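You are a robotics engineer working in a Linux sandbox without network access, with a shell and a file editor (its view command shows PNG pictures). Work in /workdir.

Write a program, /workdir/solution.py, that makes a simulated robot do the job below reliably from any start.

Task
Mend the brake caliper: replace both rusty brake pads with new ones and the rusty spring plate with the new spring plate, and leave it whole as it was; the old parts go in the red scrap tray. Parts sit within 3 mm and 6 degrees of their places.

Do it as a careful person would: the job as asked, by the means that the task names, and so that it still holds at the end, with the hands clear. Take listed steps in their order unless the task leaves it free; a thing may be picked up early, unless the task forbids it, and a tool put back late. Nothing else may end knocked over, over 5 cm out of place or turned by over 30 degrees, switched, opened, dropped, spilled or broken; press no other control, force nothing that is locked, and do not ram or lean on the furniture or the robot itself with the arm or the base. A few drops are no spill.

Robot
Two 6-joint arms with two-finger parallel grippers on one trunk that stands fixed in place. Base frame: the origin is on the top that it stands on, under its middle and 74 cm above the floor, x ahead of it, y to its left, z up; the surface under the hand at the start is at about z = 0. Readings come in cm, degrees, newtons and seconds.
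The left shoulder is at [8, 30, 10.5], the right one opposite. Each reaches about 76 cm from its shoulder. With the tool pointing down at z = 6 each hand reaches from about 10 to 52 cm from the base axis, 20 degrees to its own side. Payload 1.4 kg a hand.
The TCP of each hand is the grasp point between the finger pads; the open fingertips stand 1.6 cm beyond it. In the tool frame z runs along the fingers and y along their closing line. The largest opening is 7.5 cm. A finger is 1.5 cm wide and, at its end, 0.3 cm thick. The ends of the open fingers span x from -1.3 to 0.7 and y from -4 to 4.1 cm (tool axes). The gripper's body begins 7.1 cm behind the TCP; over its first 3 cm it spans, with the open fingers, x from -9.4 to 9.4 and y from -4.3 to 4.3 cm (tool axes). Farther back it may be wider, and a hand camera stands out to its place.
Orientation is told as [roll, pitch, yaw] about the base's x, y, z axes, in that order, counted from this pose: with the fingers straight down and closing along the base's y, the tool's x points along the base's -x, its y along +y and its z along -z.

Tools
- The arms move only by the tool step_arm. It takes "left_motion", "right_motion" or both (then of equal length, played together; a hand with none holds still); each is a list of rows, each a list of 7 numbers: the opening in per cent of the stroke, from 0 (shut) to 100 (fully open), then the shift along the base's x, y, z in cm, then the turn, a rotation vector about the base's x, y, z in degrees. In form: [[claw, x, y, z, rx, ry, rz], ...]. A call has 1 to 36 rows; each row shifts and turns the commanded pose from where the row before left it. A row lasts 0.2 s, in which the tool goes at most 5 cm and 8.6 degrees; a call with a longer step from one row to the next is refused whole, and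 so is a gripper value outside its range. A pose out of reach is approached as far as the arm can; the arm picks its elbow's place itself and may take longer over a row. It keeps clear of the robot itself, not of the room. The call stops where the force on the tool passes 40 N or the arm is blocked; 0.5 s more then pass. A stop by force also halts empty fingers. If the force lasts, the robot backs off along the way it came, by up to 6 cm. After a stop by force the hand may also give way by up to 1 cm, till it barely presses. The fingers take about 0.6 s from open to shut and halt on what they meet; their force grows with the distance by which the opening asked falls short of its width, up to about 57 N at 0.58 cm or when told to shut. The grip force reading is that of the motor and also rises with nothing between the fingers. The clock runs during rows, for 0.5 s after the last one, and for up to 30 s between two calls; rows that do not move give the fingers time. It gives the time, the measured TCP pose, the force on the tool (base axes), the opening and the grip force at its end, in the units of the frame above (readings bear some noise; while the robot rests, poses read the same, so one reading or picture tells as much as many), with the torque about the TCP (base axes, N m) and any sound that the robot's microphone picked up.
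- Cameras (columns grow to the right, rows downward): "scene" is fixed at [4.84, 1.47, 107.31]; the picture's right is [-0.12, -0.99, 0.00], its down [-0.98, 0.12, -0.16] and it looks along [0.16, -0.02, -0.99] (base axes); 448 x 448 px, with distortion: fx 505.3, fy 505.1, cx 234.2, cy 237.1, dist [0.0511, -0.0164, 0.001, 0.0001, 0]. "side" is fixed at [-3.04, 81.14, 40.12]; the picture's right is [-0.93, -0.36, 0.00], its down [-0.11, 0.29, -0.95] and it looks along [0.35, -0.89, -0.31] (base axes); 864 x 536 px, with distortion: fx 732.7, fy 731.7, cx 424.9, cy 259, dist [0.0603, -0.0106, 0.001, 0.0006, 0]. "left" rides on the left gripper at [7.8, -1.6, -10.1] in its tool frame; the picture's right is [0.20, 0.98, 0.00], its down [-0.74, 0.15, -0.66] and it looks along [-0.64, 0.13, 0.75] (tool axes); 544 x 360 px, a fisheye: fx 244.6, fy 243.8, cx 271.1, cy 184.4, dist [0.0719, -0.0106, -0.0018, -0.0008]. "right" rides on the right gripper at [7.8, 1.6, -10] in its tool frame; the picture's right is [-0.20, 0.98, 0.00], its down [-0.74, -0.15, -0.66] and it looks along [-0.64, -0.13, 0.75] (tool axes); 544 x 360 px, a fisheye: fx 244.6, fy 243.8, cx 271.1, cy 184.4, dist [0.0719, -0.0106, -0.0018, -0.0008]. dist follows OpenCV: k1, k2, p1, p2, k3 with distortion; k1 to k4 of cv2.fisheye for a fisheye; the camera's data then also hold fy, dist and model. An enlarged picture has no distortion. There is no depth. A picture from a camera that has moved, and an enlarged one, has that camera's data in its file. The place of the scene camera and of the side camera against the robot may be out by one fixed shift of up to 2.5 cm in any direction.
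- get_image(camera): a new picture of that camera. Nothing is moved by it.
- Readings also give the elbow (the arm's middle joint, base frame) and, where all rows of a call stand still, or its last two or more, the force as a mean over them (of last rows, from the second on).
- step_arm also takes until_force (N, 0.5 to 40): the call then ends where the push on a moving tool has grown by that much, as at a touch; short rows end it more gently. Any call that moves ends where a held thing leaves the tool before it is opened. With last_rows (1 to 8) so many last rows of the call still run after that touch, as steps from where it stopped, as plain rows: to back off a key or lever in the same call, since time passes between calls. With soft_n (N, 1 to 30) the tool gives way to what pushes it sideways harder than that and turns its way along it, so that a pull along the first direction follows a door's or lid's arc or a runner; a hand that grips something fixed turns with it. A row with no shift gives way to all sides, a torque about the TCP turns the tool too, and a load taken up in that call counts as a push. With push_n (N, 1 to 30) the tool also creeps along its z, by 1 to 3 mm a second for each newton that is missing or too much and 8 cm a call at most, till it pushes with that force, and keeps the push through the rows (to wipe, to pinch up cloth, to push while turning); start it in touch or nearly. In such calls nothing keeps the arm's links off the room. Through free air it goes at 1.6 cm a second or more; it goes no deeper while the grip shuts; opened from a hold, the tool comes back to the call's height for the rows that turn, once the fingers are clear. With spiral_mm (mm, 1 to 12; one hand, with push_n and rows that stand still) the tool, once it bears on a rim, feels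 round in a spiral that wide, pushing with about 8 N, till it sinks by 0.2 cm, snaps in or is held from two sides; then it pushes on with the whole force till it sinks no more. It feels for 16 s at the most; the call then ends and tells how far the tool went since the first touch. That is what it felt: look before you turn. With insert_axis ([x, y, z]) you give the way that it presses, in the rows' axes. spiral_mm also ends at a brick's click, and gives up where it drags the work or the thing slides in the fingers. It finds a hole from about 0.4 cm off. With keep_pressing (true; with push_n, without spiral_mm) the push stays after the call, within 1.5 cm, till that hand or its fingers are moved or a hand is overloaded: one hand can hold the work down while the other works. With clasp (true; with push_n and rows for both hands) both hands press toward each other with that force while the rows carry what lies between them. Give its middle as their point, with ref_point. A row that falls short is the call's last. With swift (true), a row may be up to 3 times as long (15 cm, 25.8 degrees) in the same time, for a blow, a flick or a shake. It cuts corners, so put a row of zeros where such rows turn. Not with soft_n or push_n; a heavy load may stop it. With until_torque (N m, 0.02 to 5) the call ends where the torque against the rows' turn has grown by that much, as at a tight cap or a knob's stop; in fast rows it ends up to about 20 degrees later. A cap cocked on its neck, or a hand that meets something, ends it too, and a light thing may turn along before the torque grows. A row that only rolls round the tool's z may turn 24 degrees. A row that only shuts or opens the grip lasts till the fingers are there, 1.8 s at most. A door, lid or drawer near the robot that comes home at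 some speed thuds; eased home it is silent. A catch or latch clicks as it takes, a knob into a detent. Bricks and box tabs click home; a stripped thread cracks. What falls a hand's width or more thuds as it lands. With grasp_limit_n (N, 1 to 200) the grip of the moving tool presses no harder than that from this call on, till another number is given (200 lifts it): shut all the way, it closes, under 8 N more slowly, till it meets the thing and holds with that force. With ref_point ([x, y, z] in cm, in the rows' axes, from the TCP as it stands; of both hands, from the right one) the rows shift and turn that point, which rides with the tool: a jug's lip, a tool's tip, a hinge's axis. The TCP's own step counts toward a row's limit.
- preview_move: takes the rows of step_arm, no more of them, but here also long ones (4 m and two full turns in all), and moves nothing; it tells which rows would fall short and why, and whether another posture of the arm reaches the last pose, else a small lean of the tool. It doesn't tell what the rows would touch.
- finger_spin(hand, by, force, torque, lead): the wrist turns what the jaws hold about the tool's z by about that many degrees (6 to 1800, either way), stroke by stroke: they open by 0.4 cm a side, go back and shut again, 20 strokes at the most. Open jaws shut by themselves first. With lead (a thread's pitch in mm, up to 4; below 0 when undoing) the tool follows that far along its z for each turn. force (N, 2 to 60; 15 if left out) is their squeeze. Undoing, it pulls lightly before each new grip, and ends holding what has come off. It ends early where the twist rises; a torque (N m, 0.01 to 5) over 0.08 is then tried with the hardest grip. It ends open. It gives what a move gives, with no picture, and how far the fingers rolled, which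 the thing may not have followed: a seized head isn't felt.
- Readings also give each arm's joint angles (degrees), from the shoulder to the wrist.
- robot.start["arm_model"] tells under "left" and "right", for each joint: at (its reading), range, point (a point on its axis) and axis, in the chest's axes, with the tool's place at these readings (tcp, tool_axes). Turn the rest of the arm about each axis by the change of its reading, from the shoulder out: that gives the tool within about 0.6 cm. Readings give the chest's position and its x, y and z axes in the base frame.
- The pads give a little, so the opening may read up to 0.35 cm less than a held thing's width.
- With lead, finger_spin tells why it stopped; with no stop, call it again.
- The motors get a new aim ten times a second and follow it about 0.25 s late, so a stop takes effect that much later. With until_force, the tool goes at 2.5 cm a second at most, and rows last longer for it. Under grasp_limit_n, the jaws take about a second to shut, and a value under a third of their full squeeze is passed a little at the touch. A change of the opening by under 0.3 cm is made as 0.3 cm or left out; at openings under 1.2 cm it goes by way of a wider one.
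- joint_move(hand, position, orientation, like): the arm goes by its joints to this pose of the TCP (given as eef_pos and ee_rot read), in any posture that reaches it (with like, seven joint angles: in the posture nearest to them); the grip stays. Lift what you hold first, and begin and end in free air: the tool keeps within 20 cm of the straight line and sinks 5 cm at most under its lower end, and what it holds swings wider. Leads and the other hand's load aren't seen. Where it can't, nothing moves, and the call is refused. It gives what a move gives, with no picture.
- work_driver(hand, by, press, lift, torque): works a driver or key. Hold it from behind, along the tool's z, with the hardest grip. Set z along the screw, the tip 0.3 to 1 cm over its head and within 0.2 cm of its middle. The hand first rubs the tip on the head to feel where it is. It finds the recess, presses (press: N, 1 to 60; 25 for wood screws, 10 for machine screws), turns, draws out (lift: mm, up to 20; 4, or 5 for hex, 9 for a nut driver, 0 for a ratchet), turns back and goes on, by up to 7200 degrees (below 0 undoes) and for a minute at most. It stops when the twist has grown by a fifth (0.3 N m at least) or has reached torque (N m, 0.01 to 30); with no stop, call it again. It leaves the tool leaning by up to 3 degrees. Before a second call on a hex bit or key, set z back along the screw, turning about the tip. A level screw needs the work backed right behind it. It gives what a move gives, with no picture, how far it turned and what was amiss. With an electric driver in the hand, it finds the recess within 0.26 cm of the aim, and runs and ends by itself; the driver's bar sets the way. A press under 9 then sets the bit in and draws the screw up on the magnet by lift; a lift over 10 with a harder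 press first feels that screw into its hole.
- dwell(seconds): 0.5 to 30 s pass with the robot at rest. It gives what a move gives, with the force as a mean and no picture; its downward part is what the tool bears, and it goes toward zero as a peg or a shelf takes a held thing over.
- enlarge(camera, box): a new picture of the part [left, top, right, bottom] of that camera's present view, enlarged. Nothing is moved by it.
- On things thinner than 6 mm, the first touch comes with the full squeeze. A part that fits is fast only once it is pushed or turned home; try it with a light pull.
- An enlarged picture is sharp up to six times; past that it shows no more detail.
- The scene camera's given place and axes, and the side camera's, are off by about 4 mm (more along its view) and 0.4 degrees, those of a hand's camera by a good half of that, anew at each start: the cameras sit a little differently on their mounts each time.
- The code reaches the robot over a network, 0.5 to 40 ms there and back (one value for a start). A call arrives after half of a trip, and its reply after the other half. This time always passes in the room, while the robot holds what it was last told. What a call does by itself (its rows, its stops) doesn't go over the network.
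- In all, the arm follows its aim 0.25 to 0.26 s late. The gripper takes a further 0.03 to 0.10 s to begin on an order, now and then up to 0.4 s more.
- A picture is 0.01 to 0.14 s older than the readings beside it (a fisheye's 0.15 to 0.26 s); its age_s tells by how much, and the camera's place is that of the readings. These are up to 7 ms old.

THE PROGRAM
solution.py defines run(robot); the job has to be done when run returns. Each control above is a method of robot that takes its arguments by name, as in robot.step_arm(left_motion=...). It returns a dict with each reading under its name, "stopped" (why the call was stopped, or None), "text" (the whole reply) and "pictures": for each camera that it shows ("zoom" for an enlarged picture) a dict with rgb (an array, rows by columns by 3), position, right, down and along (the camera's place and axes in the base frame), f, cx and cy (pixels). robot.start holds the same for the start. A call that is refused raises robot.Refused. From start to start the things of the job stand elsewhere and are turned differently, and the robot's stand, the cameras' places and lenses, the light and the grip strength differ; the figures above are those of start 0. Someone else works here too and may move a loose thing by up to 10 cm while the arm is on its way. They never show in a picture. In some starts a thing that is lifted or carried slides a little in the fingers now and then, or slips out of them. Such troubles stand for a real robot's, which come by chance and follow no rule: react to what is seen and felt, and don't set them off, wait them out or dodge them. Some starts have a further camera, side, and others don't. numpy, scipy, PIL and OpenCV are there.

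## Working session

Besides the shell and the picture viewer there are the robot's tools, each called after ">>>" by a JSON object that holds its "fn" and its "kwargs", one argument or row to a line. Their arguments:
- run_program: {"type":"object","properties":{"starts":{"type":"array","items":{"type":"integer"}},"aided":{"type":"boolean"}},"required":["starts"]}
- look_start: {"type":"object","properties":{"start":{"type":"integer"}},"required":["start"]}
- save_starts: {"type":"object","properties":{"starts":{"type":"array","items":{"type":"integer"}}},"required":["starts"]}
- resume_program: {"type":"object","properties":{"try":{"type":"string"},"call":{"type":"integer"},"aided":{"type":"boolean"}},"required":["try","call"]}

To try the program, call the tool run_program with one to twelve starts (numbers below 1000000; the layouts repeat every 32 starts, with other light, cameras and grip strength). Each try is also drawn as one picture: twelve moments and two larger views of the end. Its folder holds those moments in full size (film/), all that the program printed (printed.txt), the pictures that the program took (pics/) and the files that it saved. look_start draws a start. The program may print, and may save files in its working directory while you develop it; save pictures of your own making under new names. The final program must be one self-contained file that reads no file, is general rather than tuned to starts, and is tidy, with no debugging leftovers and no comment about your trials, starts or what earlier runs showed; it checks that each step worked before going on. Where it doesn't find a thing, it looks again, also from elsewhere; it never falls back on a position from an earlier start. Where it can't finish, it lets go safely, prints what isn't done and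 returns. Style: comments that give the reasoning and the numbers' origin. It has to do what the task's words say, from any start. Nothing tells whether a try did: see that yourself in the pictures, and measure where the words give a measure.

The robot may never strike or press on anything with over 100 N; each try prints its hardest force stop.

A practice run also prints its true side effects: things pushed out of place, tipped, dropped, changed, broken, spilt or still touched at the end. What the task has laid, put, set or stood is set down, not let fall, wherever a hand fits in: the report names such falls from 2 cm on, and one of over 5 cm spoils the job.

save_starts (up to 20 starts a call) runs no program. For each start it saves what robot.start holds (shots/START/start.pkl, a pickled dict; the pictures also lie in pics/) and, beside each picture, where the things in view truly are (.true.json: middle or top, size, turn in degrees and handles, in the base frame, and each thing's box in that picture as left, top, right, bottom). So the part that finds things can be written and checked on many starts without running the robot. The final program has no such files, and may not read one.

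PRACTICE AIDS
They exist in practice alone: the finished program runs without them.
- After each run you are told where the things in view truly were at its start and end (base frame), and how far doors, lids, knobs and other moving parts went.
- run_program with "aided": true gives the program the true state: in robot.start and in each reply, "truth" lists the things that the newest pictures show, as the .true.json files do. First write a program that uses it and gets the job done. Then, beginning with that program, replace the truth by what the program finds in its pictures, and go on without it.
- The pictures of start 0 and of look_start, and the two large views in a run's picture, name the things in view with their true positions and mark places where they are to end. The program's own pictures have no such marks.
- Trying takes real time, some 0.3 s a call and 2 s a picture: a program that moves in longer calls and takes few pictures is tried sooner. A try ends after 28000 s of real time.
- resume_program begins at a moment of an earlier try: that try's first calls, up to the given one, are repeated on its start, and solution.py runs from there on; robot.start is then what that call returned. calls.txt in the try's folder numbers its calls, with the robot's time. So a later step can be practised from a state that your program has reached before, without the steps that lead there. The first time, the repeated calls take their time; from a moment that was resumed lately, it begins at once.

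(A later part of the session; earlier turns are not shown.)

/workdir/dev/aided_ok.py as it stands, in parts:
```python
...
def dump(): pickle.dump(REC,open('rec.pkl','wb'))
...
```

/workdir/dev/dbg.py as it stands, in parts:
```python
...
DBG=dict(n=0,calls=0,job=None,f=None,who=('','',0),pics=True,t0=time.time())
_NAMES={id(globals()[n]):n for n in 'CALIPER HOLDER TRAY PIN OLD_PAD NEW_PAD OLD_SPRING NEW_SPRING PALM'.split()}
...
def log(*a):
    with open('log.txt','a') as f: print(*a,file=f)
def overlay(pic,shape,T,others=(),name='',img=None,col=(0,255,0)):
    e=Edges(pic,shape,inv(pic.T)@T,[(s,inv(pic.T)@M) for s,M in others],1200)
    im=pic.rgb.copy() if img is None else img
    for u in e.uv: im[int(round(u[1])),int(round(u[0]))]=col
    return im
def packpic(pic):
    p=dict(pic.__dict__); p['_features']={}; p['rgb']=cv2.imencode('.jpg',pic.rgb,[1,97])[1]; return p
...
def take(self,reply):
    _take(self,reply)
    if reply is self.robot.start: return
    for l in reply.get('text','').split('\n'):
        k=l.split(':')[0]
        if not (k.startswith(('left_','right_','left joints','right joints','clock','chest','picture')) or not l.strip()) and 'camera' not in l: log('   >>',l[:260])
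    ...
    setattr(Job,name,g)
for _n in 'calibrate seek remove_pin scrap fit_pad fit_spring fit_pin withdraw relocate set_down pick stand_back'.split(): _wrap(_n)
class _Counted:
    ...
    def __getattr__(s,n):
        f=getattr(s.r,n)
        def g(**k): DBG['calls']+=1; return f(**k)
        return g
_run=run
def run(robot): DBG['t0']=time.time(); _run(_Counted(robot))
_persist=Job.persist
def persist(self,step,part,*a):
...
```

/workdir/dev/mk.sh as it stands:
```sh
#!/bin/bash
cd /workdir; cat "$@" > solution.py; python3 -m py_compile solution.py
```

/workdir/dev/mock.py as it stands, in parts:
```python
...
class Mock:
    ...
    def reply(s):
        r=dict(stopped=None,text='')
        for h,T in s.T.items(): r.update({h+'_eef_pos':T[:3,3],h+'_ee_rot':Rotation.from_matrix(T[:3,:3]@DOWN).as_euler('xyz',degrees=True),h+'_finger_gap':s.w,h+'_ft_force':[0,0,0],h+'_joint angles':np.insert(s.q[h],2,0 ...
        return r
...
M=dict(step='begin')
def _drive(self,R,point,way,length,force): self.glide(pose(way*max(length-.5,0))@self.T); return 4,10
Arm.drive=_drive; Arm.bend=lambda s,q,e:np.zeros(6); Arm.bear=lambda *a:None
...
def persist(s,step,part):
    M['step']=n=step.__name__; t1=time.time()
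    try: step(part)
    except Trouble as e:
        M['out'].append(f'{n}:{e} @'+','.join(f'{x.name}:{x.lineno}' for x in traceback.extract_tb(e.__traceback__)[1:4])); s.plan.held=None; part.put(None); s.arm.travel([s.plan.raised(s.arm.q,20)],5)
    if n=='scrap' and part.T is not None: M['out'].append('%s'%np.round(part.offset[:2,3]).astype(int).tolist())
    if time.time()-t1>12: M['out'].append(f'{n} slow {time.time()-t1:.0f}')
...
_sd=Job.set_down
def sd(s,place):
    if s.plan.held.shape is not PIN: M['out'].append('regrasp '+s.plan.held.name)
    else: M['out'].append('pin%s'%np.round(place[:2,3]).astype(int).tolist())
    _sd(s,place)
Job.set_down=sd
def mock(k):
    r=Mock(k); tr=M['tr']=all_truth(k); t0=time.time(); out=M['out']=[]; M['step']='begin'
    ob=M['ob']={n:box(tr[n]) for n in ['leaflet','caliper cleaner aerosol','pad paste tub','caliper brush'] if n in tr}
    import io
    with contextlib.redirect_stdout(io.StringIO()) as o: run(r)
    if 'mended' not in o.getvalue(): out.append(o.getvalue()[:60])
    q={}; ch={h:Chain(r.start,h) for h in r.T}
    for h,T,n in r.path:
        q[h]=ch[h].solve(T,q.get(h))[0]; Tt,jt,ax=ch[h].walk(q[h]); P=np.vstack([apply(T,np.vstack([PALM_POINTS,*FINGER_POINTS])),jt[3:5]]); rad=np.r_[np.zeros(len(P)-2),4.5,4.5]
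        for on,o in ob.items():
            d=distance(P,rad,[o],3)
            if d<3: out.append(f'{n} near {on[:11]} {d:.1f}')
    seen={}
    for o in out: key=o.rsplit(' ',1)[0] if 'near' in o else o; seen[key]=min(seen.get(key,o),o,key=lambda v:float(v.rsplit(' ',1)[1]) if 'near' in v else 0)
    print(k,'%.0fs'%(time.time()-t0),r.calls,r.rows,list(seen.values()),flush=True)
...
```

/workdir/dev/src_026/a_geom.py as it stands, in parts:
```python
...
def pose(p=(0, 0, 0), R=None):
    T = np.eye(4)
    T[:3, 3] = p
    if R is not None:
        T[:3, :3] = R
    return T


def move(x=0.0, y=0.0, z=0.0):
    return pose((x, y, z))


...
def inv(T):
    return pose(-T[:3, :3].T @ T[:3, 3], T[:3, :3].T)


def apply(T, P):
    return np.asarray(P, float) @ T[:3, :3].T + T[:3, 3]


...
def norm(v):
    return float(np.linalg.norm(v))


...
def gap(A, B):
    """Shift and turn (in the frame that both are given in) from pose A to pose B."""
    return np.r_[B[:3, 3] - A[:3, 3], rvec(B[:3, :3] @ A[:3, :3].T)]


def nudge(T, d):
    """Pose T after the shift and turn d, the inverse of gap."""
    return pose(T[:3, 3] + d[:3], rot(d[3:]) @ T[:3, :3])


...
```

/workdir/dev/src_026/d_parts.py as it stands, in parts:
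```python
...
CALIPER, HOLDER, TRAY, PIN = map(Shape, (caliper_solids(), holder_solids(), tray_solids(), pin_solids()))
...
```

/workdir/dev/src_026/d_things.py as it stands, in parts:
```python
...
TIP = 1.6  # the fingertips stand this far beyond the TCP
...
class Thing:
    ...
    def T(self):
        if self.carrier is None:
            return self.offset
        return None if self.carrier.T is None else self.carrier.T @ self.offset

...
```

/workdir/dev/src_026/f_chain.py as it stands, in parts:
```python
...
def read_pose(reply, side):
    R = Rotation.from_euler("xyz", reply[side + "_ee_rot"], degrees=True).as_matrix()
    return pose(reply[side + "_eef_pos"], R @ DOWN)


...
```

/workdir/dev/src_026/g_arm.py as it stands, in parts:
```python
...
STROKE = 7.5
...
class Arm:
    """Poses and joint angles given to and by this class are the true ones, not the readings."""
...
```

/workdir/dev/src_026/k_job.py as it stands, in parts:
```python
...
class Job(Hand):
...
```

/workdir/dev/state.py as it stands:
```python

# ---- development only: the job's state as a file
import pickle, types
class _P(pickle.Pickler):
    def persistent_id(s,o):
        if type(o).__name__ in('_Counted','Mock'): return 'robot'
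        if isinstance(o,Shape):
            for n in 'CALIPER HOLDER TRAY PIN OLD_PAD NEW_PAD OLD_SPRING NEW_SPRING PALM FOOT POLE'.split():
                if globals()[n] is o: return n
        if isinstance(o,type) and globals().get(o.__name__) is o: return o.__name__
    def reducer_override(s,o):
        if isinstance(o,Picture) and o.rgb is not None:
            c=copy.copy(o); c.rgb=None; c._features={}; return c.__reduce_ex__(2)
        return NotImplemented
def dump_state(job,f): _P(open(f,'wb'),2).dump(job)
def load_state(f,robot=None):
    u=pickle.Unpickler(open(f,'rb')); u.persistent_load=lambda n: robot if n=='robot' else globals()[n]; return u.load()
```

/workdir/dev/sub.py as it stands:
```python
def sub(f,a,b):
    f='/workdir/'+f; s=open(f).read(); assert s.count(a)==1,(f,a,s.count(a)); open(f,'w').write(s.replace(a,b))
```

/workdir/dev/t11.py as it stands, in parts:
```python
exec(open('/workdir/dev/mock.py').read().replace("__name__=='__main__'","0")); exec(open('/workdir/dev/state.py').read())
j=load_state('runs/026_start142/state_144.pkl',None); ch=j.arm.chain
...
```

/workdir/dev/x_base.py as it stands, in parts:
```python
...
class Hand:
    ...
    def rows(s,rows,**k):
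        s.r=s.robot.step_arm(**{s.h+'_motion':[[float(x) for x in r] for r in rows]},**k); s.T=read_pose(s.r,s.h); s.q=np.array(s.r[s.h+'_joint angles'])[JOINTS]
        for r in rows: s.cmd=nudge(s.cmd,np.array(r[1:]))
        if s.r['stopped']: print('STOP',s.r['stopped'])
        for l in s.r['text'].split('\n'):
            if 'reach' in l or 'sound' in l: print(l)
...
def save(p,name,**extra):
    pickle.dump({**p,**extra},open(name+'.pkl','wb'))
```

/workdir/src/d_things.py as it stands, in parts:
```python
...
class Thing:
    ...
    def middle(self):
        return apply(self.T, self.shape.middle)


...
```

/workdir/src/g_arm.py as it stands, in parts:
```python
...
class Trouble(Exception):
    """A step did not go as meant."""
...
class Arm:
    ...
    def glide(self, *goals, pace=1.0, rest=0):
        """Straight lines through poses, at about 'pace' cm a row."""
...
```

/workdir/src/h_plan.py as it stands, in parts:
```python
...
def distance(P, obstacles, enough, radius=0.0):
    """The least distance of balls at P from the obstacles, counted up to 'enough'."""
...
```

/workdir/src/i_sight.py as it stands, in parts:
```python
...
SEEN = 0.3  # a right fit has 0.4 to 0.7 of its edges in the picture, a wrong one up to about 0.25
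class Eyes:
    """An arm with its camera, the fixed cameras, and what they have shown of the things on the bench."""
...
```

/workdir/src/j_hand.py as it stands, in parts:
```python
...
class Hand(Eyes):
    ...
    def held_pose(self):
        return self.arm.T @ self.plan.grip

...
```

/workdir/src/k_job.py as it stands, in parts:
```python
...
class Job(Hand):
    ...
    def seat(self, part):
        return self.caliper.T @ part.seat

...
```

```bash
cd /workdir && grep -h " rise " runs/02[56]*/log.txt | python3 -c "
import sys,re,numpy as np
v=[]
for l in sys.stdin:
    m=re.search(r'e \[(.*?)\].* f \[(.*?)\]',l)
    if m: v.append((float(m[1].split()[2]),float(m[2].split()[2])))
v=np.array(v); print(len(v),np.percentile(v,[0,.2,1,5,50,100],axis=0))
print(v[(v[:,0]<-.3)|(v[:,1]<-14)])"
python3 - <<'E'
exec(open('/workdir/dev/sub.py').read())
sub('dev/mock.py',"def _drive(self,R,point,way,length,force): self.glide(pose(way*max(length-.5,0))@self.T); return 4,10","def _drive(self,R,point,way,length): self.glide(pose(way*max(length-.5,0))@self.T); return 10")
sub('dev/mock.py',"try: step(part)","try: step(s,part)")
sub('dev/mock.py',"s.plan.held=None;","s.plan.held=None; s.arm.burden=(0,np.zeros(3));")
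sub('dev/mock.py','''def sd(s,place):
    if s.plan.held.shape is not PIN: M['out'].append('regrasp '+s.plan.held.name)''','''def sd(s,place,end,carrier=None):
    if carrier: pass
    elif s.plan.held.shape is not PIN: M['out'].append('regrasp '+s.plan.held.name)''')
sub('dev/mock.py',"    _sd(s,place)","    _sd(s,place,end,carrier)")
sub('dev/mock.py',"distance(P,rad,[o],3)","distance(P,[o],3,rad)")
E
(python3 dev/mock.py $(seq 0 15) > /tmp/m1.txt 2>&1 & python3 dev/mock.py $(seq 16 31) > /tmp/m2.txt 2>&1; wait; cat /tmp/m1.txt /tmp/m2.txt | sed "s/'begin near[^']*'//g" | cut -c1-260)
```

```text
1175 [[-8.4000e-01 -3.0000e+01]
 [-6.0000e-01 -2.5956e+01]
 [-2.5520e-01 -8.0000e+00]
 [-1.7000e-01 -8.0000e+00]
 [-2.0000e-02 -6.0000e+00]
 [ 1.2400e+00  5.0000e+00]]
[[ -0.33  -7.  ]
 [ -0.33  -7.  ]
 [ -0.48 -20.  ]
 [ -0.84 -29.  ]
 [ -0.6  -27.  ]
 [ -0.63 -30.  ]
 [ -0.6  -24.  ]
 [ -0.59 -22.  ]]
0 8s 268 1194 ['pin[33, 47]', 'pin[20, 54]', '[-8, -6]', '[9, 6]', '[9, -6]', 'regrasp new spring plate']
1 7s 251 1094 ['pin[16, 0]', 'pin[39, 50]', '[-8, -6]', '[9, 6]', '[9, -6]', 'remove_pin near leaflet 0.3', 'fit_pin near leaflet 1.5']
2 7s 254 1097 ['pin[29, 53]', 'pin[16, 0]', '[-8, -6]', '[9, 6]', '[9, -6]']
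3 6s 267 1084 ['pin[33, -43]', 'pin[23, -54]', '[-8, -6]', '[10, 5]', '[10, -6]', 'regrasp new pad']
4 6s 251 1053 ['pin[29, -50]', 'pin[19, 6]', '[-8, -6]', '[10, 5]', '[10, -6]']
5 7s 253 1137 ['pin[33, 43]', 'pin[23, 54]', '[-8, -6]', '[9, 6]', '[9, -6]']
6 6s 252 1086 ['pin[30, 47]', 'pin[16, 0]', '[-8, -6]', '[9, 6]', '[9, -6]']
7 7s 252 1150 ['pin[39, 50]', 'pin[26, 53]', '[-8, -6]', '[9, 6]', '[9, -6]']
8 7s 251 1031 ['pin[33, -43]', 'pin[23, -54]', '[-8, -6]', '[10, 5]', '[10, -6]', ]
9 6s 252 1038 ['pin[33, -43]', 'pin[23, -54]', '[-8, -6]', '[10, 5]', '[10, -6]', ]
10 7s 254 1134 ['pin[26, 50]', 'pin[33, 37]', '[-8, -6]', '[9, 6]', '[9, -6]']
11 7s 253 1090 ['pin[20, 54]', 'pin[16, 0]', '[-8, -6]', '[9, 6]', '[9, -6]']
12 5s 251 1017 ['pin[33, -43]', 'pin[23, -54]', '[-8, -6]', '[10, 5]', '[10, -6]']
13 5s 251 1007 ['pin[33, -43]', 'pin[23, -54]', '[-8, -6]', '[10, 5]', '[10, -6]', ]
14 7s 254 1159 ['pin[33, 50]', 'pin[20, 54]', '[-8, -6]', '[9, 6]', '[9, -6]']
15 8s 269 1214 ['pin[33, 50]', 'pin[20, 54]', '[-8, -6]', '[9, 6]', '[9, -6]', 'regrasp new spring plate']
16 8s 260 1086 ['pin[29, -50]', 'pin[20, -54]', '[-8, -6]', '[10, 5]', '[10, -6]']
17 5s 252 1035 ['pin[33, -43]', 'pin[23, -54]', '[-8, -6]', '[10, 5]', '[10, -6]', ]
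18 7s 254 1109 ['pin[26, 53]', 'pin[16, 0]', '[-8, -6]', '[9, 6]', '[9, -6]']
19 8s 253 1151 ['pin[39, 50]', 'pin[23, 54]', '[-8, -6]', '[9, 6]', '[9, -6]']
20 7s 251 1088 ['pin[33, -40]', 'pin[29, -53]', '[-5, -9]', '[4, 10]', '[2, 1]']
21 7s 253 1129 ['pin[33, 43]', 'pin[23, 54]', '[-8, -6]', '[9, 6]', '[9, -6]']
22 8s 268 1207 ['pin[39, 46]', 'pin[23, 54]', '[-8, -6]', '[9, 6]', '[9, -6]', 'regrasp new spring plate']
23 7s 254 1171 ['pin[23, 54]', 'pin[35, 53]', '[-8, -6]', '[9, 6]', '[9, -6]']
24 7s 254 1187 ['pin[33, 47]', 'pin[20, 54]', '[-8, -6]', '[9, 6]', '[9, -6]']
25 8s 252 1065 ['pin[33, -43]', 'pin[23, -54]', '[-8, -6]', '[10, 5]', '[10, -6]', ]
26 7s 254 1099 ['pin[23, 54]', 'pin[16, 0]', '[-8, -6]', '[9, 6]', '[9, -6]']
27 7s 253 1169 ['pin[33, 47]', 'pin[20, 54]', '[-8, -6]', '[9, 6]', '[9, -6]']
28 7s 253 1112 ['pin[20, 54]', 'pin[16, 0]', '[-8, -6]', '[9, 6]', '[9, -6]']
29 7s 253 1159 ['pin[30, 44]', 'pin[23, 54]', '[-8, -6]', '[9, 6]', '[9, -6]']
30 7s 253 1165 ['pin[33, 43]', 'pin[23, 54]', '[-8, -6]', '[9, 6]', '[9, -6]']
31 6s 251 1126 ['pin[33, 40]', 'pin[29, 53]', '[-8, -6]', '[9, 6]', '[9, -6]']
```

```bash
cd /workdir && python3 - <<'E'
exec(open('/workdir/dev/sub.py').read())
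sub('dev/dbg.py',"withdraw relocate set_down pick stand_back'","withdraw relocate lay_down pick stand_back'")
sub('dev/dbg.py',"        def g(**k): DBG['calls']+=1; return f(**k)\n","""        def g(**k):
            DBG['calls']+=1; r=f(**k)
            if r.get('truth'): DBG['truth']=r['truth']
            return r
""")
open('/workdir/dev/dbg.py','a').write('''
_sh=Eyes.sight_held
def sight_held(self):
    g=self.plan.grip@np.eye(4); _sh(self); P=move(z=1.)
    log('  grip change',gap(np.eye(4),inv(P)@self.plan.grip@inv(g)@P) if not np.allclose(g,self.plan.grip) else 'NOT SEEN')
Eyes.sight_held=sight_held
def truth_of(part):
    t=DBG.get('truth') or []; t=t['things'] if isinstance(t,dict) else t
    n={'pin':'pad pin','rusty pad':'rusty brake pad','new pad':'new blue brake pad'}.get(part.name,part.name)
    return [(x['centre'],x.get('yaw'),x.get('tilt')) for x in t if x['name']==n and 'centre' in x]
_looks=Eyes.looks
def looks(self,part,spot,close):
    t=time.time(); L=_looks(self,part,spot,close); DBG['n']+=1; n='L%03d_%s'%(DBG['n'],_NAMES[id(part.shape)]); DBG['L']=n,L; DBG['ag']=[]
    pickle.dump(dict(pics=[(packpic(l.pic),[(_NAMES.get(id(s)),M) for s,M in l.known]) for l in L],spot=spot,close=close,part=part.name,T=part.T,seat=self.seat(part),truth=truth_of(part)),open(n+'.pkl','wb'))
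    if L and not close: Image.fromarray(np.hstack([l.pic.rgb for l in L])).save(n+'.jpg',quality=80)
    log(' ',n,'close' if close else 'wide',spot,len(L),'truth',truth_of(part)); return L
Eyes.looks=looks
_agree=agree
def agree(L,shape,T):
    s,T2=_agree(L,shape,T); DBG['ag'].append(s)
    if s>=max(DBG['ag']):
        im=np.hstack([overlay(l.pic,shape,T2,l.known) for l in L]); cv2.putText(im,'%s %.2f'%(DBG['L'][0],s),(4,16),0,.6,(255,0,255),1); Image.fromarray(im).save(DBG['L'][0]+'.jpg',quality=85)
        log('     agree %d %.2f'%(len(DBG['ag'])-1,s),apply(T2,shape.middle),'up',T2[2,:3])
    return s,T2
_hh=Hand.handhold
def handhold(self,part,wanted):
    t=time.time(); T,g=_hh(self,part,wanted); G=T@g.T
    log('  hold','wanted' if any(g is w for w in wanted) else 'makeshift',g.thickness,'tip',apply(g.T,(0,0,TIP)),'dir',g.T[:3,2],'world dir',G[:3,2],'x',G[:3,0],'%.0fs'%(time.time()-t)); return T,g
Hand.handhold=handhold
''')
E
cat > dev/drop.py <<'E'

# ---- development only: a test rig that lets go of the part once in each step, to exercise the recovery
DROP=dict(left=None,rng=None,origin=None)
_persist2=Job.persist
def persist(self,step,part,*a):
    if DROP['rng'] is None: DROP['rng']=np.random.default_rng(int(self.arm.lens.rgb.sum()))
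    n={'remove_pin':32,'scrap':32,'fit_pad':45,'fit_spring':50,'fit_pin':55}[step.__name__ if step.__name__!='g' else [k for k in('remove_pin','scrap','fit_pad','fit_spring','fit_pin') if getattr(Job,k) is step][0]]
    DROP.update(left=int(DROP['rng'].uniform(0,n)),origin=part.middle())
    return _persist2(self,step,part,*a)
Job.persist=persist
_send=Arm.send
def send(self,steps):
    j=DBG['job']
    if j is None or not self.burden[0] or DROP['left'] is None or (len(steps)<4 and norm(apply(j.held_pose(),j.plan.held.shape.middle)-DROP['origin'])<5): return _send(self,steps)
    k=DROP['left']
    if k>=len(steps): DROP['left']-=len(steps); return _send(self,steps)
    DROP['left']=None; log('  DROP',j.plan.held.name,'#%d'%DBG['calls']); print('DROP',j.plan.held.name,'#%d'%DBG['calls'])
    for d in reversed(steps[k+3:]): self.aim=nudge(self.aim,-d)
    f=self.robot.step_arm; key=self.side+'_motion'; rows=[[0.,*map(float,d)] for d in steps[:k+3]]+[[0.]*7]*3
    for r in (k,k+1): rows[r]=[100*(self.width+.9)/STROKE]+rows[r][1:]
    while rows:
        cut=len(rows)%36 or 36; reply=f(**{key:rows[:cut]}); rows=rows[cut:]; self.take(reply)
        if reply['stopped']: self.aim,self.effort=read_pose(reply,self.side),np.zeros(6); break
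    self.rested=False
    raise Trouble('test drop')
Arm.send=send
E
dev/mk.sh src/*.py dev/state.py dev/dbg.py dev/drop.py
```

```text
(no output)
```

>>> {"fn": "run_program", "kwargs": {
  "starts": [5,9,30,28],
  "aided": true
}}

```text
start 5: the program crashed; ended at 374 s after 241 calls; force stops 0; side effects: none; picture: runs/027_start5/film.png
truly, at the start (base frame, cm): new blue brake pad middle [30.9, 22.7, 4.8], turned -92.0 degrees; new blue brake pad middle [31.0, 28.3, 4.8], turned 88.0 degrees; new spring plate middle [15.8, 7.2, 1.7], turned -12.0 degrees; pad pin middle [27.7, 6.1, 8.4], turned -90.0 degrees; pad pin middle [35.3, 6.1, 8.4], turned -90.0 degrees; rusty brake pad middle [31.5, 5.2, 7.2], turned -90.0 degrees; rusty brake pad middle [31.5, 8.8, 7.2], turned 90.0 degrees; rusty spring plate middle [31.5, 7.0, 8.9], turned -90.0 degrees; red scrap tray inside top [35.0, -24.5, 0.4], turned -90.0 degrees; red scrap tray middle [35.0, -24.5, 1.8], turned -90.0 degrees; pad holder middle [31.0, 25.5, 1.2], turned -92.0 degrees; caliper brush middle [62.9, -35.5, 1.9], turned -81.0 degrees; leaflet middle [59.7, 9.5, 13.3], turned -93.0 degrees; caliper cleaner aerosol middle [67.0, 62.0, 10.0], turned -82.0 degrees
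truly, at the end (base frame, cm): new blue brake pad middle [30.9, 22.7, 4.8], turned -92.0 degrees; new blue brake pad middle [31.0, 28.3, 4.8], turned 88.0 degrees; new spring plate middle [15.8, 7.2, 1.7], turned -12.0 degrees; pad pin middle [36.6, 41.8, 0.5], turned -69.0 degrees; pad pin middle [37.8, 35.9, 0.5], turned -77.0 degrees; rusty brake pad middle [31.5, 5.2, 7.2], turned -90.0 degrees; rusty brake pad middle [31.5, 8.8, 7.2], turned 90.0 degrees; rusty spring plate middle [28.8, -23.6, 2.3], turned -6.0 degrees; red scrap tray inside top [35.0, -24.7, 0.4], turned -90.0 degrees; red scrap tray middle [35.0, -24.7, 1.8], turned -90.0 degrees; leaflet middle [59.7, 9.5, 13.3], turned -93.0 degrees; pad holder middle [31.0, 25.5, 1.2], turned -92.0 degrees
DROP pin #93
TROUBLE test drop @sail,play,play,send #94
TROUBLE the part has left the hand @play,play,send,send #95
TROUBLE the fingers missed the pin @remove_pin,g,pick,close_on #135
DROP pin #199
TROUBLE test drop @sail,play,play,send #200
TROUBLE the part has left the hand @play,play,send,send #201
DROP rusty spring plate #236
TROUBLE test drop @sail,play,play,send #237
TROUBLE the part has left the hand @play,play,send,send #238
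Traceback (most recent call last):
  File "solution.py", line 2213, in run
    def run(robot): DBG['t0']=time.time(); _run(_Counted(robot))
                                           ~~~~^^^^^^^^^^^^^^^^^
  File "solution.py", line 2090, in run
    job.persist(*steps[0][1:])
    ~~~~~~~~~~~^^^^^^^^^^^^^^^
  File "solution.py", line 2257, in persist
    return _persist2(self,step,part,*a)
  File "solution.py", line 2218, in persist
    return _persist(self,step,part,*a)
  File "solution.py", line 2045, in persist
    self.relocate(part)
    ~~~~~~~~~~~~~^^^^^^
  File "solution.py", line 2198, in g
    r=f(self,*a,**k)
  File "solution.py", line 2033, in relocate
    T = part.alike(self.find(part), self.seat(part))
                   ~~~~~~~~~^^^^^^
  File "solution.py", line 1525, in find
    looks = [] if any(norm(spot[:2] - p) < 4 for p in searched) else self.looks(part, spot, True)
                                                                     ~~~~~~~~~~^^^^^^^^^^^^^^^^^^
  File "solution.py", line 2232, in looks
    t=time.time(); L=_looks(self,part,spot,close); DBG['n']+=1; n='L%03d_%s'%(DBG['n'],_NAMES[id(part.shape)]); DBG['L']=n,L; DBG['ag']=[]
                     ~~~~~~^^^^^^^^^^^^^^^^^^^^^^
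  File "solution.py", line 1505, in looks
    if thing.carrier is None and thing not in (part, self.caliper) and norm(thing.middle() - spot) < 20:
                                                                            ~~~~~~~~~~~~^^
  File "solution.py", line 468, in middle
    return apply(self.T, self.shape.middle)
  File "solution.py", line 57, in apply
    return np.asarray(P, float) @ T[:3, :3].T + T[:3, 3]
                                  ~^^^^^^^^
TypeError: 'NoneType' object is not subscriptable

start 9: the program ran to its end; ended at 938 s after 735 calls; force stops 0; side effects: bp old1 was dropped, not set down; picture: runs/027_start9/film.png
truly, at the start (base frame, cm): new blue brake pad middle [22.1, -17.2, 4.8], turned -35.0 degrees; new blue brake pad middle [17.5, -14.0, 4.8], turned 145.0 degrees; new spring plate middle [15.4, 0.5, 1.7], turned 142.0 degrees; pad pin middle [36.5, -25.6, 8.4], turned -45.0 degrees; pad pin middle [41.8, -20.2, 8.4], turned -45.0 degrees; rusty brake pad middle [39.8, -23.6, 7.2], turned -45.0 degrees; rusty brake pad middle [37.2, -21.0, 7.2], turned 135.0 degrees; rusty spring plate middle [38.5, -22.3, 8.9], turned -45.0 degrees; red scrap tray inside top [63.3, -42.1, 0.4], turned -45.0 degrees; pad paste tub middle [33.2, 31.8, 2.8], turned -57.0 degrees; caliper cleaner aerosol middle [24.7, 41.7, 10.0], turned -37.0 degrees; leaflet middle [50.2, -4.6, 13.3], turned -47.0 degrees; pad holder middle [19.8, -15.6, 1.2], turned -35.0 degrees; red scrap tray middle [63.3, -42.1, 1.8], turned -45.0 degrees; sleeve case middle [74.6, 46.5, 16.8], turned 140.0 degrees; sleeve case lid middle [73.6, 45.4, 22.3], turned to -0.0 degrees (shut 0.0, open 105.0)
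truly, at the end (base frame, cm): new blue brake pad middle [39.8, -23.6, 7.2], turned -45.0 degrees; new blue brake pad middle [37.3, -21.0, 7.2], turned 135.0 degrees; new spring plate middle [38.5, -22.2, 8.9], turned 135.0 degrees; pad pin middle [36.5, -25.6, 8.4], turned -135.0 degrees; pad pin middle [41.8, -20.2, 8.4], turned -135.0 degrees; rusty brake pad middle [72.3, -44.3, 1.2], turned -62.0 degrees; rusty brake pad middle [63.5, -52.2, 1.2], turned -62.0 degrees; rusty spring plate middle [55.5, -41.9, 2.1], turned -50.0 degrees; red scrap tray inside top [65.6, -44.5, 0.4], turned -49.0 degrees; caliper cleaner aerosol middle [24.7, 41.7, 10.0], turned -37.0 degrees; pad paste tub middle [33.2, 31.8, 2.8], turned -57.0 degrees; pad holder middle [19.8, -15.6, 1.2], turned -35.0 degrees
truly, parts that move: sleeve case lid turns from 0 (shut) to 105 (open) degrees: -0 at the start, -0 to -0 on the way, -0 at the end
DROP pin #85
TROUBLE test drop @sail,play,play,send #86
TROUBLE the part has left the hand @play,play,send,send #87
TROUBLE the fingers missed the pin @remove_pin,g,pick,close_on #106
TROUBLE the fingers missed the pin @remove_pin,g,pick,close_on #123
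TROUBLE the fingers missed the pin @remove_pin,g,pick,close_on #140
TROUBLE the fingers missed the pin @remove_pin,g,pick,close_on #157
TROUBLE the fingers missed the pin @remove_pin,g,pick,close_on #174
TROUBLE the fingers missed the pin @remove_pin,g,pick,close_on #193
DROP pin #249
TROUBLE test drop @sail,play,play,send #250
TROUBLE the part has left the hand @play,play,send,send #251
DROP rusty spring plate #284
TROUBLE test drop @sail,play,play,send #285
TROUBLE the part has left the hand @play,play,send,send #286
DROP rusty pad #323
TROUBLE test drop @sail,play,play,send #324
DROP rusty pad #365
TROUBLE test drop @sail,play,play,send #366
TROUBLE the part has left the hand @play,play,send,send #367
DROP new pad #394
TROUBLE test drop @sail,play,play,send #395
TROUBLE the part has left the hand @play,play,send,send #396
DROP new spring plate #499
TROUBLE test drop @sail,play,play,send #500
TROUBLE the part has left the hand @play,play,send,send #501
DROP pin #617
TROUBLE test drop @bear,play,play,send #618
DROP pin #690
TROUBLE test drop @bear,play,play,send #691
The caliper is mended, and the old parts are in the tray.

start 30: the program ran to its end; ended at 594 s after 368 calls; force stops 0; side effects: none; picture: runs/027_start30/film.png
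truly, at the start (base frame, cm): new blue brake pad middle [40.3, 22.8, 4.8], turned -92.0 degrees; new blue brake pad middle [40.5, 28.4, 4.8], turned 88.0 degrees; new spring plate middle [16.5, 21.5, 1.7], turned -143.0 degrees; pad pin middle [27.7, 6.1, 8.4], turned -90.0 degrees; pad pin middle [35.3, 6.1, 8.4], turned -90.0 degrees; rusty brake pad middle [31.5, 5.2, 7.2], turned -90.0 degrees; rusty brake pad middle [31.5, 8.8, 7.2], turned 90.0 degrees; rusty spring plate middle [31.5, 7.0, 8.9], turned -90.0 degrees; red scrap tray inside top [35.0, -24.5, 0.4], turned -90.0 degrees; pad holder middle [40.4, 25.6, 1.2], turned -92.0 degrees; red scrap tray middle [35.0, -24.5, 1.8], turned -90.0 degrees; caliper brush middle [62.9, -35.5, 1.9], turned -81.0 degrees; leaflet middle [60.3, 9.3, 13.3], turned -86.0 degrees; pad paste tub middle [66.0, 49.0, 2.8], turned -102.0 degrees; caliper cleaner aerosol middle [67.0, 62.0, 10.0], turned -82.0 degrees
truly, at the end (base frame, cm): new blue brake pad middle [40.3, 22.8, 4.8], turned -92.0 degrees; new blue brake pad middle [40.5, 28.4, 4.8], turned 88.0 degrees; new spring plate middle [16.5, 21.5, 1.7], turned -143.0 degrees; pad pin middle [39.5, 41.5, 0.5], turned -62.0 degrees; rusty brake pad middle [40.4, -34.5, 3.6], turned -90.0 degrees; rusty brake pad middle [31.5, 8.8, 7.2], turned 90.0 degrees; rusty spring plate middle [30.0, -17.5, 2.1], turned -90.0 degrees; red scrap tray inside top [35.1, -24.8, 0.4], turned -90.0 degrees; red scrap tray middle [35.1, -24.8, 1.8], turned -90.0 degrees; pad holder middle [40.4, 25.6, 1.2], turned -92.0 degrees
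DROP pin #98
TROUBLE test drop @sail,play,play,send #99
TROUBLE the part has left the hand @play,play,send,send #100
TROUBLE the pin is not where it was @g,remove_pin,g,pick #144
DROP pin #202
TROUBLE test drop @sail,play,play,send #203
TROUBLE the part has left the hand @play,play,send,send #204
DROP rusty pad #293
TROUBLE test drop @sail,play,play,send #294
TROUBLE the part has left the hand @play,play,send,send #295
TROUBLE there is no room to reach the rusty pad @pick,handhold,handhold,first #307
TROUBLE there is no room to reach the rusty pad @pick,handhold,handhold,first #317
TROUBLE there is no room to reach the rusty pad @pick,handhold,handhold,first #327
TROUBLE there is no room to reach the rusty pad @pick,handhold,handhold,first #337
TROUBLE there is no room to reach the rusty pad @pick,handhold,handhold,first #347
TROUBLE there is no room to reach the rusty pad @pick,handhold,handhold,first #357
TROUBLE there is no room to reach the rusty pad @pick,handhold,handhold,first #367
Gave up: there is no room to reach the rusty pad. Not done: scrap a rusty pad, scrap a rusty pad, fit a new pad, fit a new pad, fit a new spring plate, put back a pin, put back a pin.

start 28: the program ran to its end; ended at 1722 s after 926 calls; force stops 0; side effects: wb caliper brush was pushed out of place; bp old spring was dropped, not set down; bp old0 was dropped, not set down; bp old1 was dropped, not set down; picture: runs/027_start28/film.png
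truly, at the start (base frame, cm): new blue brake pad middle [23.4, 29.0, 4.8], turned -97.0 degrees; new blue brake pad middle [24.1, 34.5, 4.8], turned 83.0 degrees; new spring plate middle [29.6, 46.3, 1.7], turned 1.0 degrees; pad pin middle [27.7, 6.1, 8.4], turned -90.0 degrees; pad pin middle [35.3, 6.1, 8.4], turned -90.0 degrees; rusty brake pad middle [31.5, 5.2, 7.2], turned -90.0 degrees; rusty brake pad middle [31.5, 8.8, 7.2], turned 90.0 degrees; rusty spring plate middle [31.5, 7.0, 8.9], turned -90.0 degrees; red scrap tray inside top [35.0, -24.5, 0.4], turned -90.0 degrees; red scrap tray middle [35.0, -24.5, 1.8], turned -90.0 degrees; leaflet middle [55.0, 20.2, 13.3], turned -93.0 degrees; pad holder middle [23.8, 31.8, 1.2], turned -97.0 degrees; caliper brush middle [62.9, -35.5, 1.9], turned -81.0 degrees; pad paste tub middle [66.0, 49.0, 2.8], turned -102.0 degrees; caliper cleaner aerosol middle [67.0, 62.0, 10.0], turned -82.0 degrees
truly, at the end (base frame, cm): new blue brake pad middle [23.4, 29.0, 4.8], turned -97.0 degrees; new blue brake pad middle [24.1, 34.5, 4.8], turned 83.0 degrees; new spring plate middle [29.6, 46.3, 1.7], turned 1.0 degrees; pad pin middle [15.5, 3.1, 0.5], turned -161.0 degrees; pad pin middle [39.1, 41.7, 0.5], turned 100.0 degrees; rusty brake pad middle [40.2, -31.2, 2.6], turned -88.0 degrees; rusty brake pad middle [43.1, -19.7, 6.2], turned 1.0 degrees; rusty spring plate middle [30.2, -22.3, 2.1], turned -65.0 degrees; red scrap tray inside top [34.9, -24.8, 0.4], turned -91.0 degrees; pad holder middle [23.8, 31.8, 1.2], turned -97.0 degrees; red scrap tray middle [34.9, -24.8, 1.8], turned -91.0 degrees
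truly, parts that move: sleeve case lid turns from 0 (shut) to 105 (open) degrees: -0 at the start, -0 to -0 on the way, -0 at the end; locking pin case lid turns from 0 (shut) to 105 (open) degrees: -0 at the start, -0 to -0 on the way, -0 at the end
DROP pin #81
TROUBLE test drop @sail,play,play,send #82
TROUBLE the part has left the hand @play,play,send,send #83
DROP pin #144
TROUBLE test drop @sail,play,play,send #145
TROUBLE the part has left the hand @play,play,send,send #146
DROP rusty spring plate #262
TROUBLE test drop @sail,play,play,send #263
TROUBLE the part has left the hand @play,play,send,send #264
DROP rusty pad #296
TROUBLE test drop @sail,play,play,send #297
TROUBLE the part has left the hand @play,play,send,send #298
DROP rusty pad #330
TROUBLE test drop @sail,play,play,send #331
TROUBLE the part has left the hand @play,play,send,send #332
TROUBLE something is in the way @looks,reaches,travel,sail #370
TROUBLE something is in the way @looks,reaches,travel,sail #428
TROUBLE the rusty pad was not found @persist,g,relocate,find #524
TROUBLE the rusty pad was not found @persist,g,relocate,find #639
TROUBLE something is in the way @looks,reaches,travel,sail #724
TROUBLE the rusty pad was not found @persist,g,relocate,find #840
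TROUBLE something is in the way @looks,reaches,travel,sail #925
Gave up: something is in the way. Not done: scrap a rusty pad, fit a new pad, fit a new pad, fit a new spring plate, put back a pin, put back a pin.
```

```bash
cd /workdir && cat > dev/rec.sh <<'E'
#!/bin/bash
# the recovery lines of a log
grep -E "=====|DROP|TROUBLE|agree|  L[0-9]|  hold|NOT SEEN|>>" /workdir/runs/$1/log.txt | grep -v -E "===== (withdraw|relocate)|test drop|has left the hand|>> (truth|true)" | awk '/agree/{a=$0;next}{if(a)print a;a="";print}' | sed 's/np.float64//g' | cut -c1-${2:-190}
E
chmod +x dev/rec.sh; dev/rec.sh 027_start9 | head -120
```

```text
===== seek caliper #4 7s
===== calibrate #8 28s
===== seek tray pad holder new spring plate #42 87s
===== remove_pin pin #63 136s
   >> heard: pop
===== lay_down  #85 155s
  DROP pin #85
  L028_PIN close [ 30.01 -42.03   4.02] 3 truth [([28.7, -41.2, 0.5], -116.0, 87), ([41.8, -20.2, 8.4], -45.0, 90)]
     agree 2 0.65 [ 28.19 -40.44   1.83] up [-0.05 -0.86  0.51]
===== remove_pin pin #98 171s
===== pick pin  #98 171s
  hold wanted 1.26 tip [ 1.46  0.   -0.5 ] dir [ 0.12  0.   -0.99] world dir [ 0.07 -0.04 -1.  ] x [-0.89  0.46 -0.08] 0s
TROUBLE the fingers missed the pin @remove_pin,g,pick,close_on #106
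  L030_PIN close [ 28.59 -40.65   1.79] 3 truth [([28.7, -41.2, 0.5], -116.0, 87), ([41.8, -20.2, 8.4], -45.0, 90)]
     agree 0 0.63 [ 28.2  -40.4    1.67] up [-0.02 -0.03  1.  ]
===== remove_pin pin #115 188s
===== pick pin  #115 188s
  hold wanted 1.26 tip [ 1.46  0.   -0.5 ] dir [ 0.12  0.   -0.99] world dir [ 0.09 -0.04 -1.  ] x [-0.89  0.46 -0.1 ] 0s
TROUBLE the fingers missed the pin @remove_pin,g,pick,close_on #123
  L032_PIN close [ 28.68 -40.61   1.61] 3 truth [([28.7, -41.3, 0.5], -115.0, 87), ([41.8, -20.2, 8.4], -45.0, 90)]
     agree 0 0.63 [ 28.3  -40.48   1.47] up [-0.01 -0.02  1.  ]
===== remove_pin pin #132 206s
===== pick pin  #132 206s
  hold wanted 1.26 tip [ 1.46  0.   -0.5 ] dir [ 0.12  0.   -0.99] world dir [ 0.1  -0.05 -0.99] x [-0.89  0.45 -0.11] 0s
TROUBLE the fingers missed the pin @remove_pin,g,pick,close_on #140
  L034_PIN close [ 28.7  -40.72   1.43] 3 truth [([28.7, -41.3, 0.5], -115.0, 87), ([41.8, -20.2, 8.4], -45.0, 90)]
     agree 6 0.62 [ 28.34 -40.62   1.36] up [-0.01 -0.21 -0.98]
===== remove_pin pin #149 225s
===== pick pin  #149 225s
  hold wanted 1.26 tip [ 1.46  0.   -0.5 ] dir [ 0.12  0.   -0.99] world dir [ 0.1  -0.05 -0.99] x [-0.89  0.45 -0.12] 0s
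TROUBLE the fingers missed the pin @remove_pin,g,pick,close_on #157
  L036_PIN close [ 28.71 -40.8    1.34] 3 truth [([28.7, -41.2, 0.5], -115.0, 87), ([41.8, -20.2, 8.4], -45.0, 90)]
     agree 5 0.66 [ 28.1  -40.47   1.73] up [-0.03 -0.68  0.73]
===== remove_pin pin #166 245s
===== pick pin  #166 245s
  hold wanted 1.26 tip [ 1.46  0.   -0.5 ] dir [ 0.12  0.   -0.99] world dir [ 0.08 -0.04 -1.  ] x [-0.89  0.44 -0.09] 0s
TROUBLE the fingers missed the pin @remove_pin,g,pick,close_on #174
  L038_PIN close [ 28.59 -40.63   1.69] 3 truth [([28.7, -41.3, 0.5], -114.0, 87), ([41.8, -20.2, 8.4], -45.0, 90)]
     agree 8 0.63 [ 28.2  -40.56   1.55] up [-0.02 -0.12  0.99]
===== remove_pin pin #183 265s
===== pick pin  #183 265s
  hold wanted 1.26 tip [ 1.46  0.   -0.5 ] dir [ 0.12  0.   -0.99] world dir [ 0.1  -0.05 -0.99] x [-0.89  0.44 -0.11] 0s
TROUBLE the fingers missed the pin @remove_pin,g,pick,close_on #193
  L040_PIN close [ 28.65 -40.71   1.51] 3 truth [([28.9, -40.7, 0.5], -115.0, 88), ([41.8, -20.2, 8.4], -45.0, 90)]
     agree 7 0.66 [ 29.41 -40.45   0.36] up [ 0.02 -0.9  -0.44]
===== remove_pin pin #202 287s
===== pick pin  #202 287s
  hold makeshift 1.26 tip [ 1.1   0.   -0.25] dir [ 0.  0. -1.] world dir [ 0.02 -0.01 -1.  ] x [-0.91  0.41 -0.02] 0s
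===== lay_down  #215 301s
===== remove_pin pin #225 310s
   >> heard: pop
===== lay_down  #249 334s
  DROP pin #249
   >> heard: thud
  L050_PIN close [ 26.97 -51.27   4.63] 3 truth [([29.6, -42.3, 0.5], -117.0, 88), ([21.3, -53.6, 0.5], -171.0, 87)]
     agree 3 0.53 [ 21.6  -53.27   0.62] up [0.04 0.83 0.56]
===== remove_pin pin #263 355s
===== scrap rusty spring plate #263 355s
  DROP rusty spring plate #284
  L056_OLD_SPRING close [ 54.36 -40.17   3.71] 3 truth [([53.9, -40.9, 2.1], -45.0, 0)]
     agree 1 0.60 [ 54.26 -40.68   2.1 ] up [ 0.   -0.01  1.  ]
===== scrap rusty spring plate #298 401s
===== scrap rusty pad #298 401s
  DROP rusty pad #323
===== scrap rusty pad #327 438s
  grip change NOT SEEN
  grip change NOT SEEN
===== scrap rusty pad #344 458s
  DROP rusty pad #365
   >> heard: thud
  L076_OLD_PAD close [ 65.57 -51.05  18.3 ] 3 truth [([72.3, -44.3, 1.2], -62.0, 90), ([63.5, -52.2, 1.2], -62.0, 90)]
     agree 1 0.46 [ 63.81 -51.91   1.45] up [1.   0.01 0.01]
===== scrap rusty pad #380 503s
===== fit_pad new pad #380 503s
===== pick new pad  #380 503s
  hold wanted 0.5 tip [-0.25  0.    6.6 ] dir [ 0.   -0.34 -0.94] world dir [ 0.19  0.28 -0.94] x [-0.54 -0.77 -0.34] 0s
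  DROP new pad #394
  L082_NEW_PAD close [ 17.8  -13.55  15.4 ] 3 truth [([22.1, -17.2, 4.8], -35.0, 0), ([17.7, -13.7, 4.8], 145.0, 0)]
     agree 1 0.47 [ 18.02 -13.51   4.37] up [0.   0.01 1.  ]
===== fit_pad new pad #409 534s
===== pick new pad  #409 534s
  hold wanted 0.5 tip [-0.25  0.    6.6 ] dir [ 0.   -0.34 -0.94] world dir [ 0.19  0.28 -0.94] x [-0.53 -0.78 -0.33] 0s
===== fit_pad new pad #446 570s
===== pick new pad  #446 570s
  hold wanted 0.5 tip [-0.25  0.    6.6 ] dir [ 0.    0.34 -0.94] world dir [ 0.19  0.29 -0.94] x [-0.53 -0.78 -0.35] 0s
===== fit_spring new spring plate #484 608s
===== pick new spring plate  #484 608s
  hold wanted 1.6 tip [0.  0.  1.9] dir [ 0.31  0.   -0.95] world dir [-0.25  0.18 -0.95] x [ 0.76 -0.58 -0.31] 0s
  DROP new spring plate #499
  L099_NEW_SPRING close [15.84  1.55 10.41] 3 truth [([15.1, -0.1, 1.7], 143.0, 0)]
     agree 4 0.29 [15.01 -0.9   3.12] up [0.1  0.1  0.99]
  L101_NEW_SPRING wide [15.84  1.55 10.41] 3 truth [([15.1, -0.1, 1.7], 143.0, 0)]
   >> the right forearm leant on something, up to 5 N
   >> the right forearm leant on something, up to 6 N
   >> the right forearm leant on something, up to 4 N
  L102_NEW_SPRING close [30.16 27.17  2.53] 3 truth [([15.1, -0.1, 1.7], 143.0, 0)]
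     agree 7 0.21 [31.15 31.12  1.97] up [ 0.94  0.31 -0.11]
  L103_NEW_SPRING close [ 8.53 27.81  5.49] 1 truth [([15.1, -0.1, 1.7], 143.0, 0)]
  L106_NEW_SPRING close [14.81 -2.65  4.32] 3 truth [([15.1, -0.1, 1.7], 143.0, 0)]
     agree 1 0.55 [15.33  0.19  1.37] up [ 0.   -0.01  1.  ]
===== fit_spring new spring plate #547 690s
===== pick new spring plate  #547 690s
  hold wanted 1.6 tip [0.  0.  1.9] dir [ 0.31  0.   -0.95] world dir [ 0.25 -0.18 -0.95] x [-0.77  0.57 -0.31] 0s
===== fit_pin pin #583 740s
===== pick pin  #583 740s
  hold wanted 1.26 tip [ 1.46  0.   -0.5 ] dir [ 0.12  0.   -0.99] world dir [ 0.15 -0.08 -0.99] x [-0.88  0.44 -0.17] 0s
  DROP pin #617
  L117_PIN close [ 37.98 -26.96   8.94] 3 truth [([39.4, -28.6, 8.4], -135.0, 91), ([21.3, -53.6, 0.5], -171.0, 87)]
     agree 13 0.60 [ 39.56 -28.41   8.52] up [-0.03  0.01  1.  ]
===== fit_pin pin #631 797s
   >> heard: snap
===== fit_pin pin #659 825s
===== pick pin  #659 825s
  hold wanted 1.26 tip [ 1.46  0.   -0.5 ] dir [ 0.12  0.   -0.99] world dir [ 0.05 -0.15 -0.99] x [-0.31  0.94 -0.16] 0s
  DROP pin #690
  L124_PIN close [ 43.42 -21.59   9.03] 3 truth [([36.5, -25.6, 8.4], -135.0, 90), ([44.9, -23.2, 8.3], -133.0, 91)]
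     agree 14 0.55 [ 45.24 -23.22   8.34] up [-0.03  0.03  1.  ]
===== fit_pin pin #704 877s
   >> heard: snap
===== stand_back #734 907s
```

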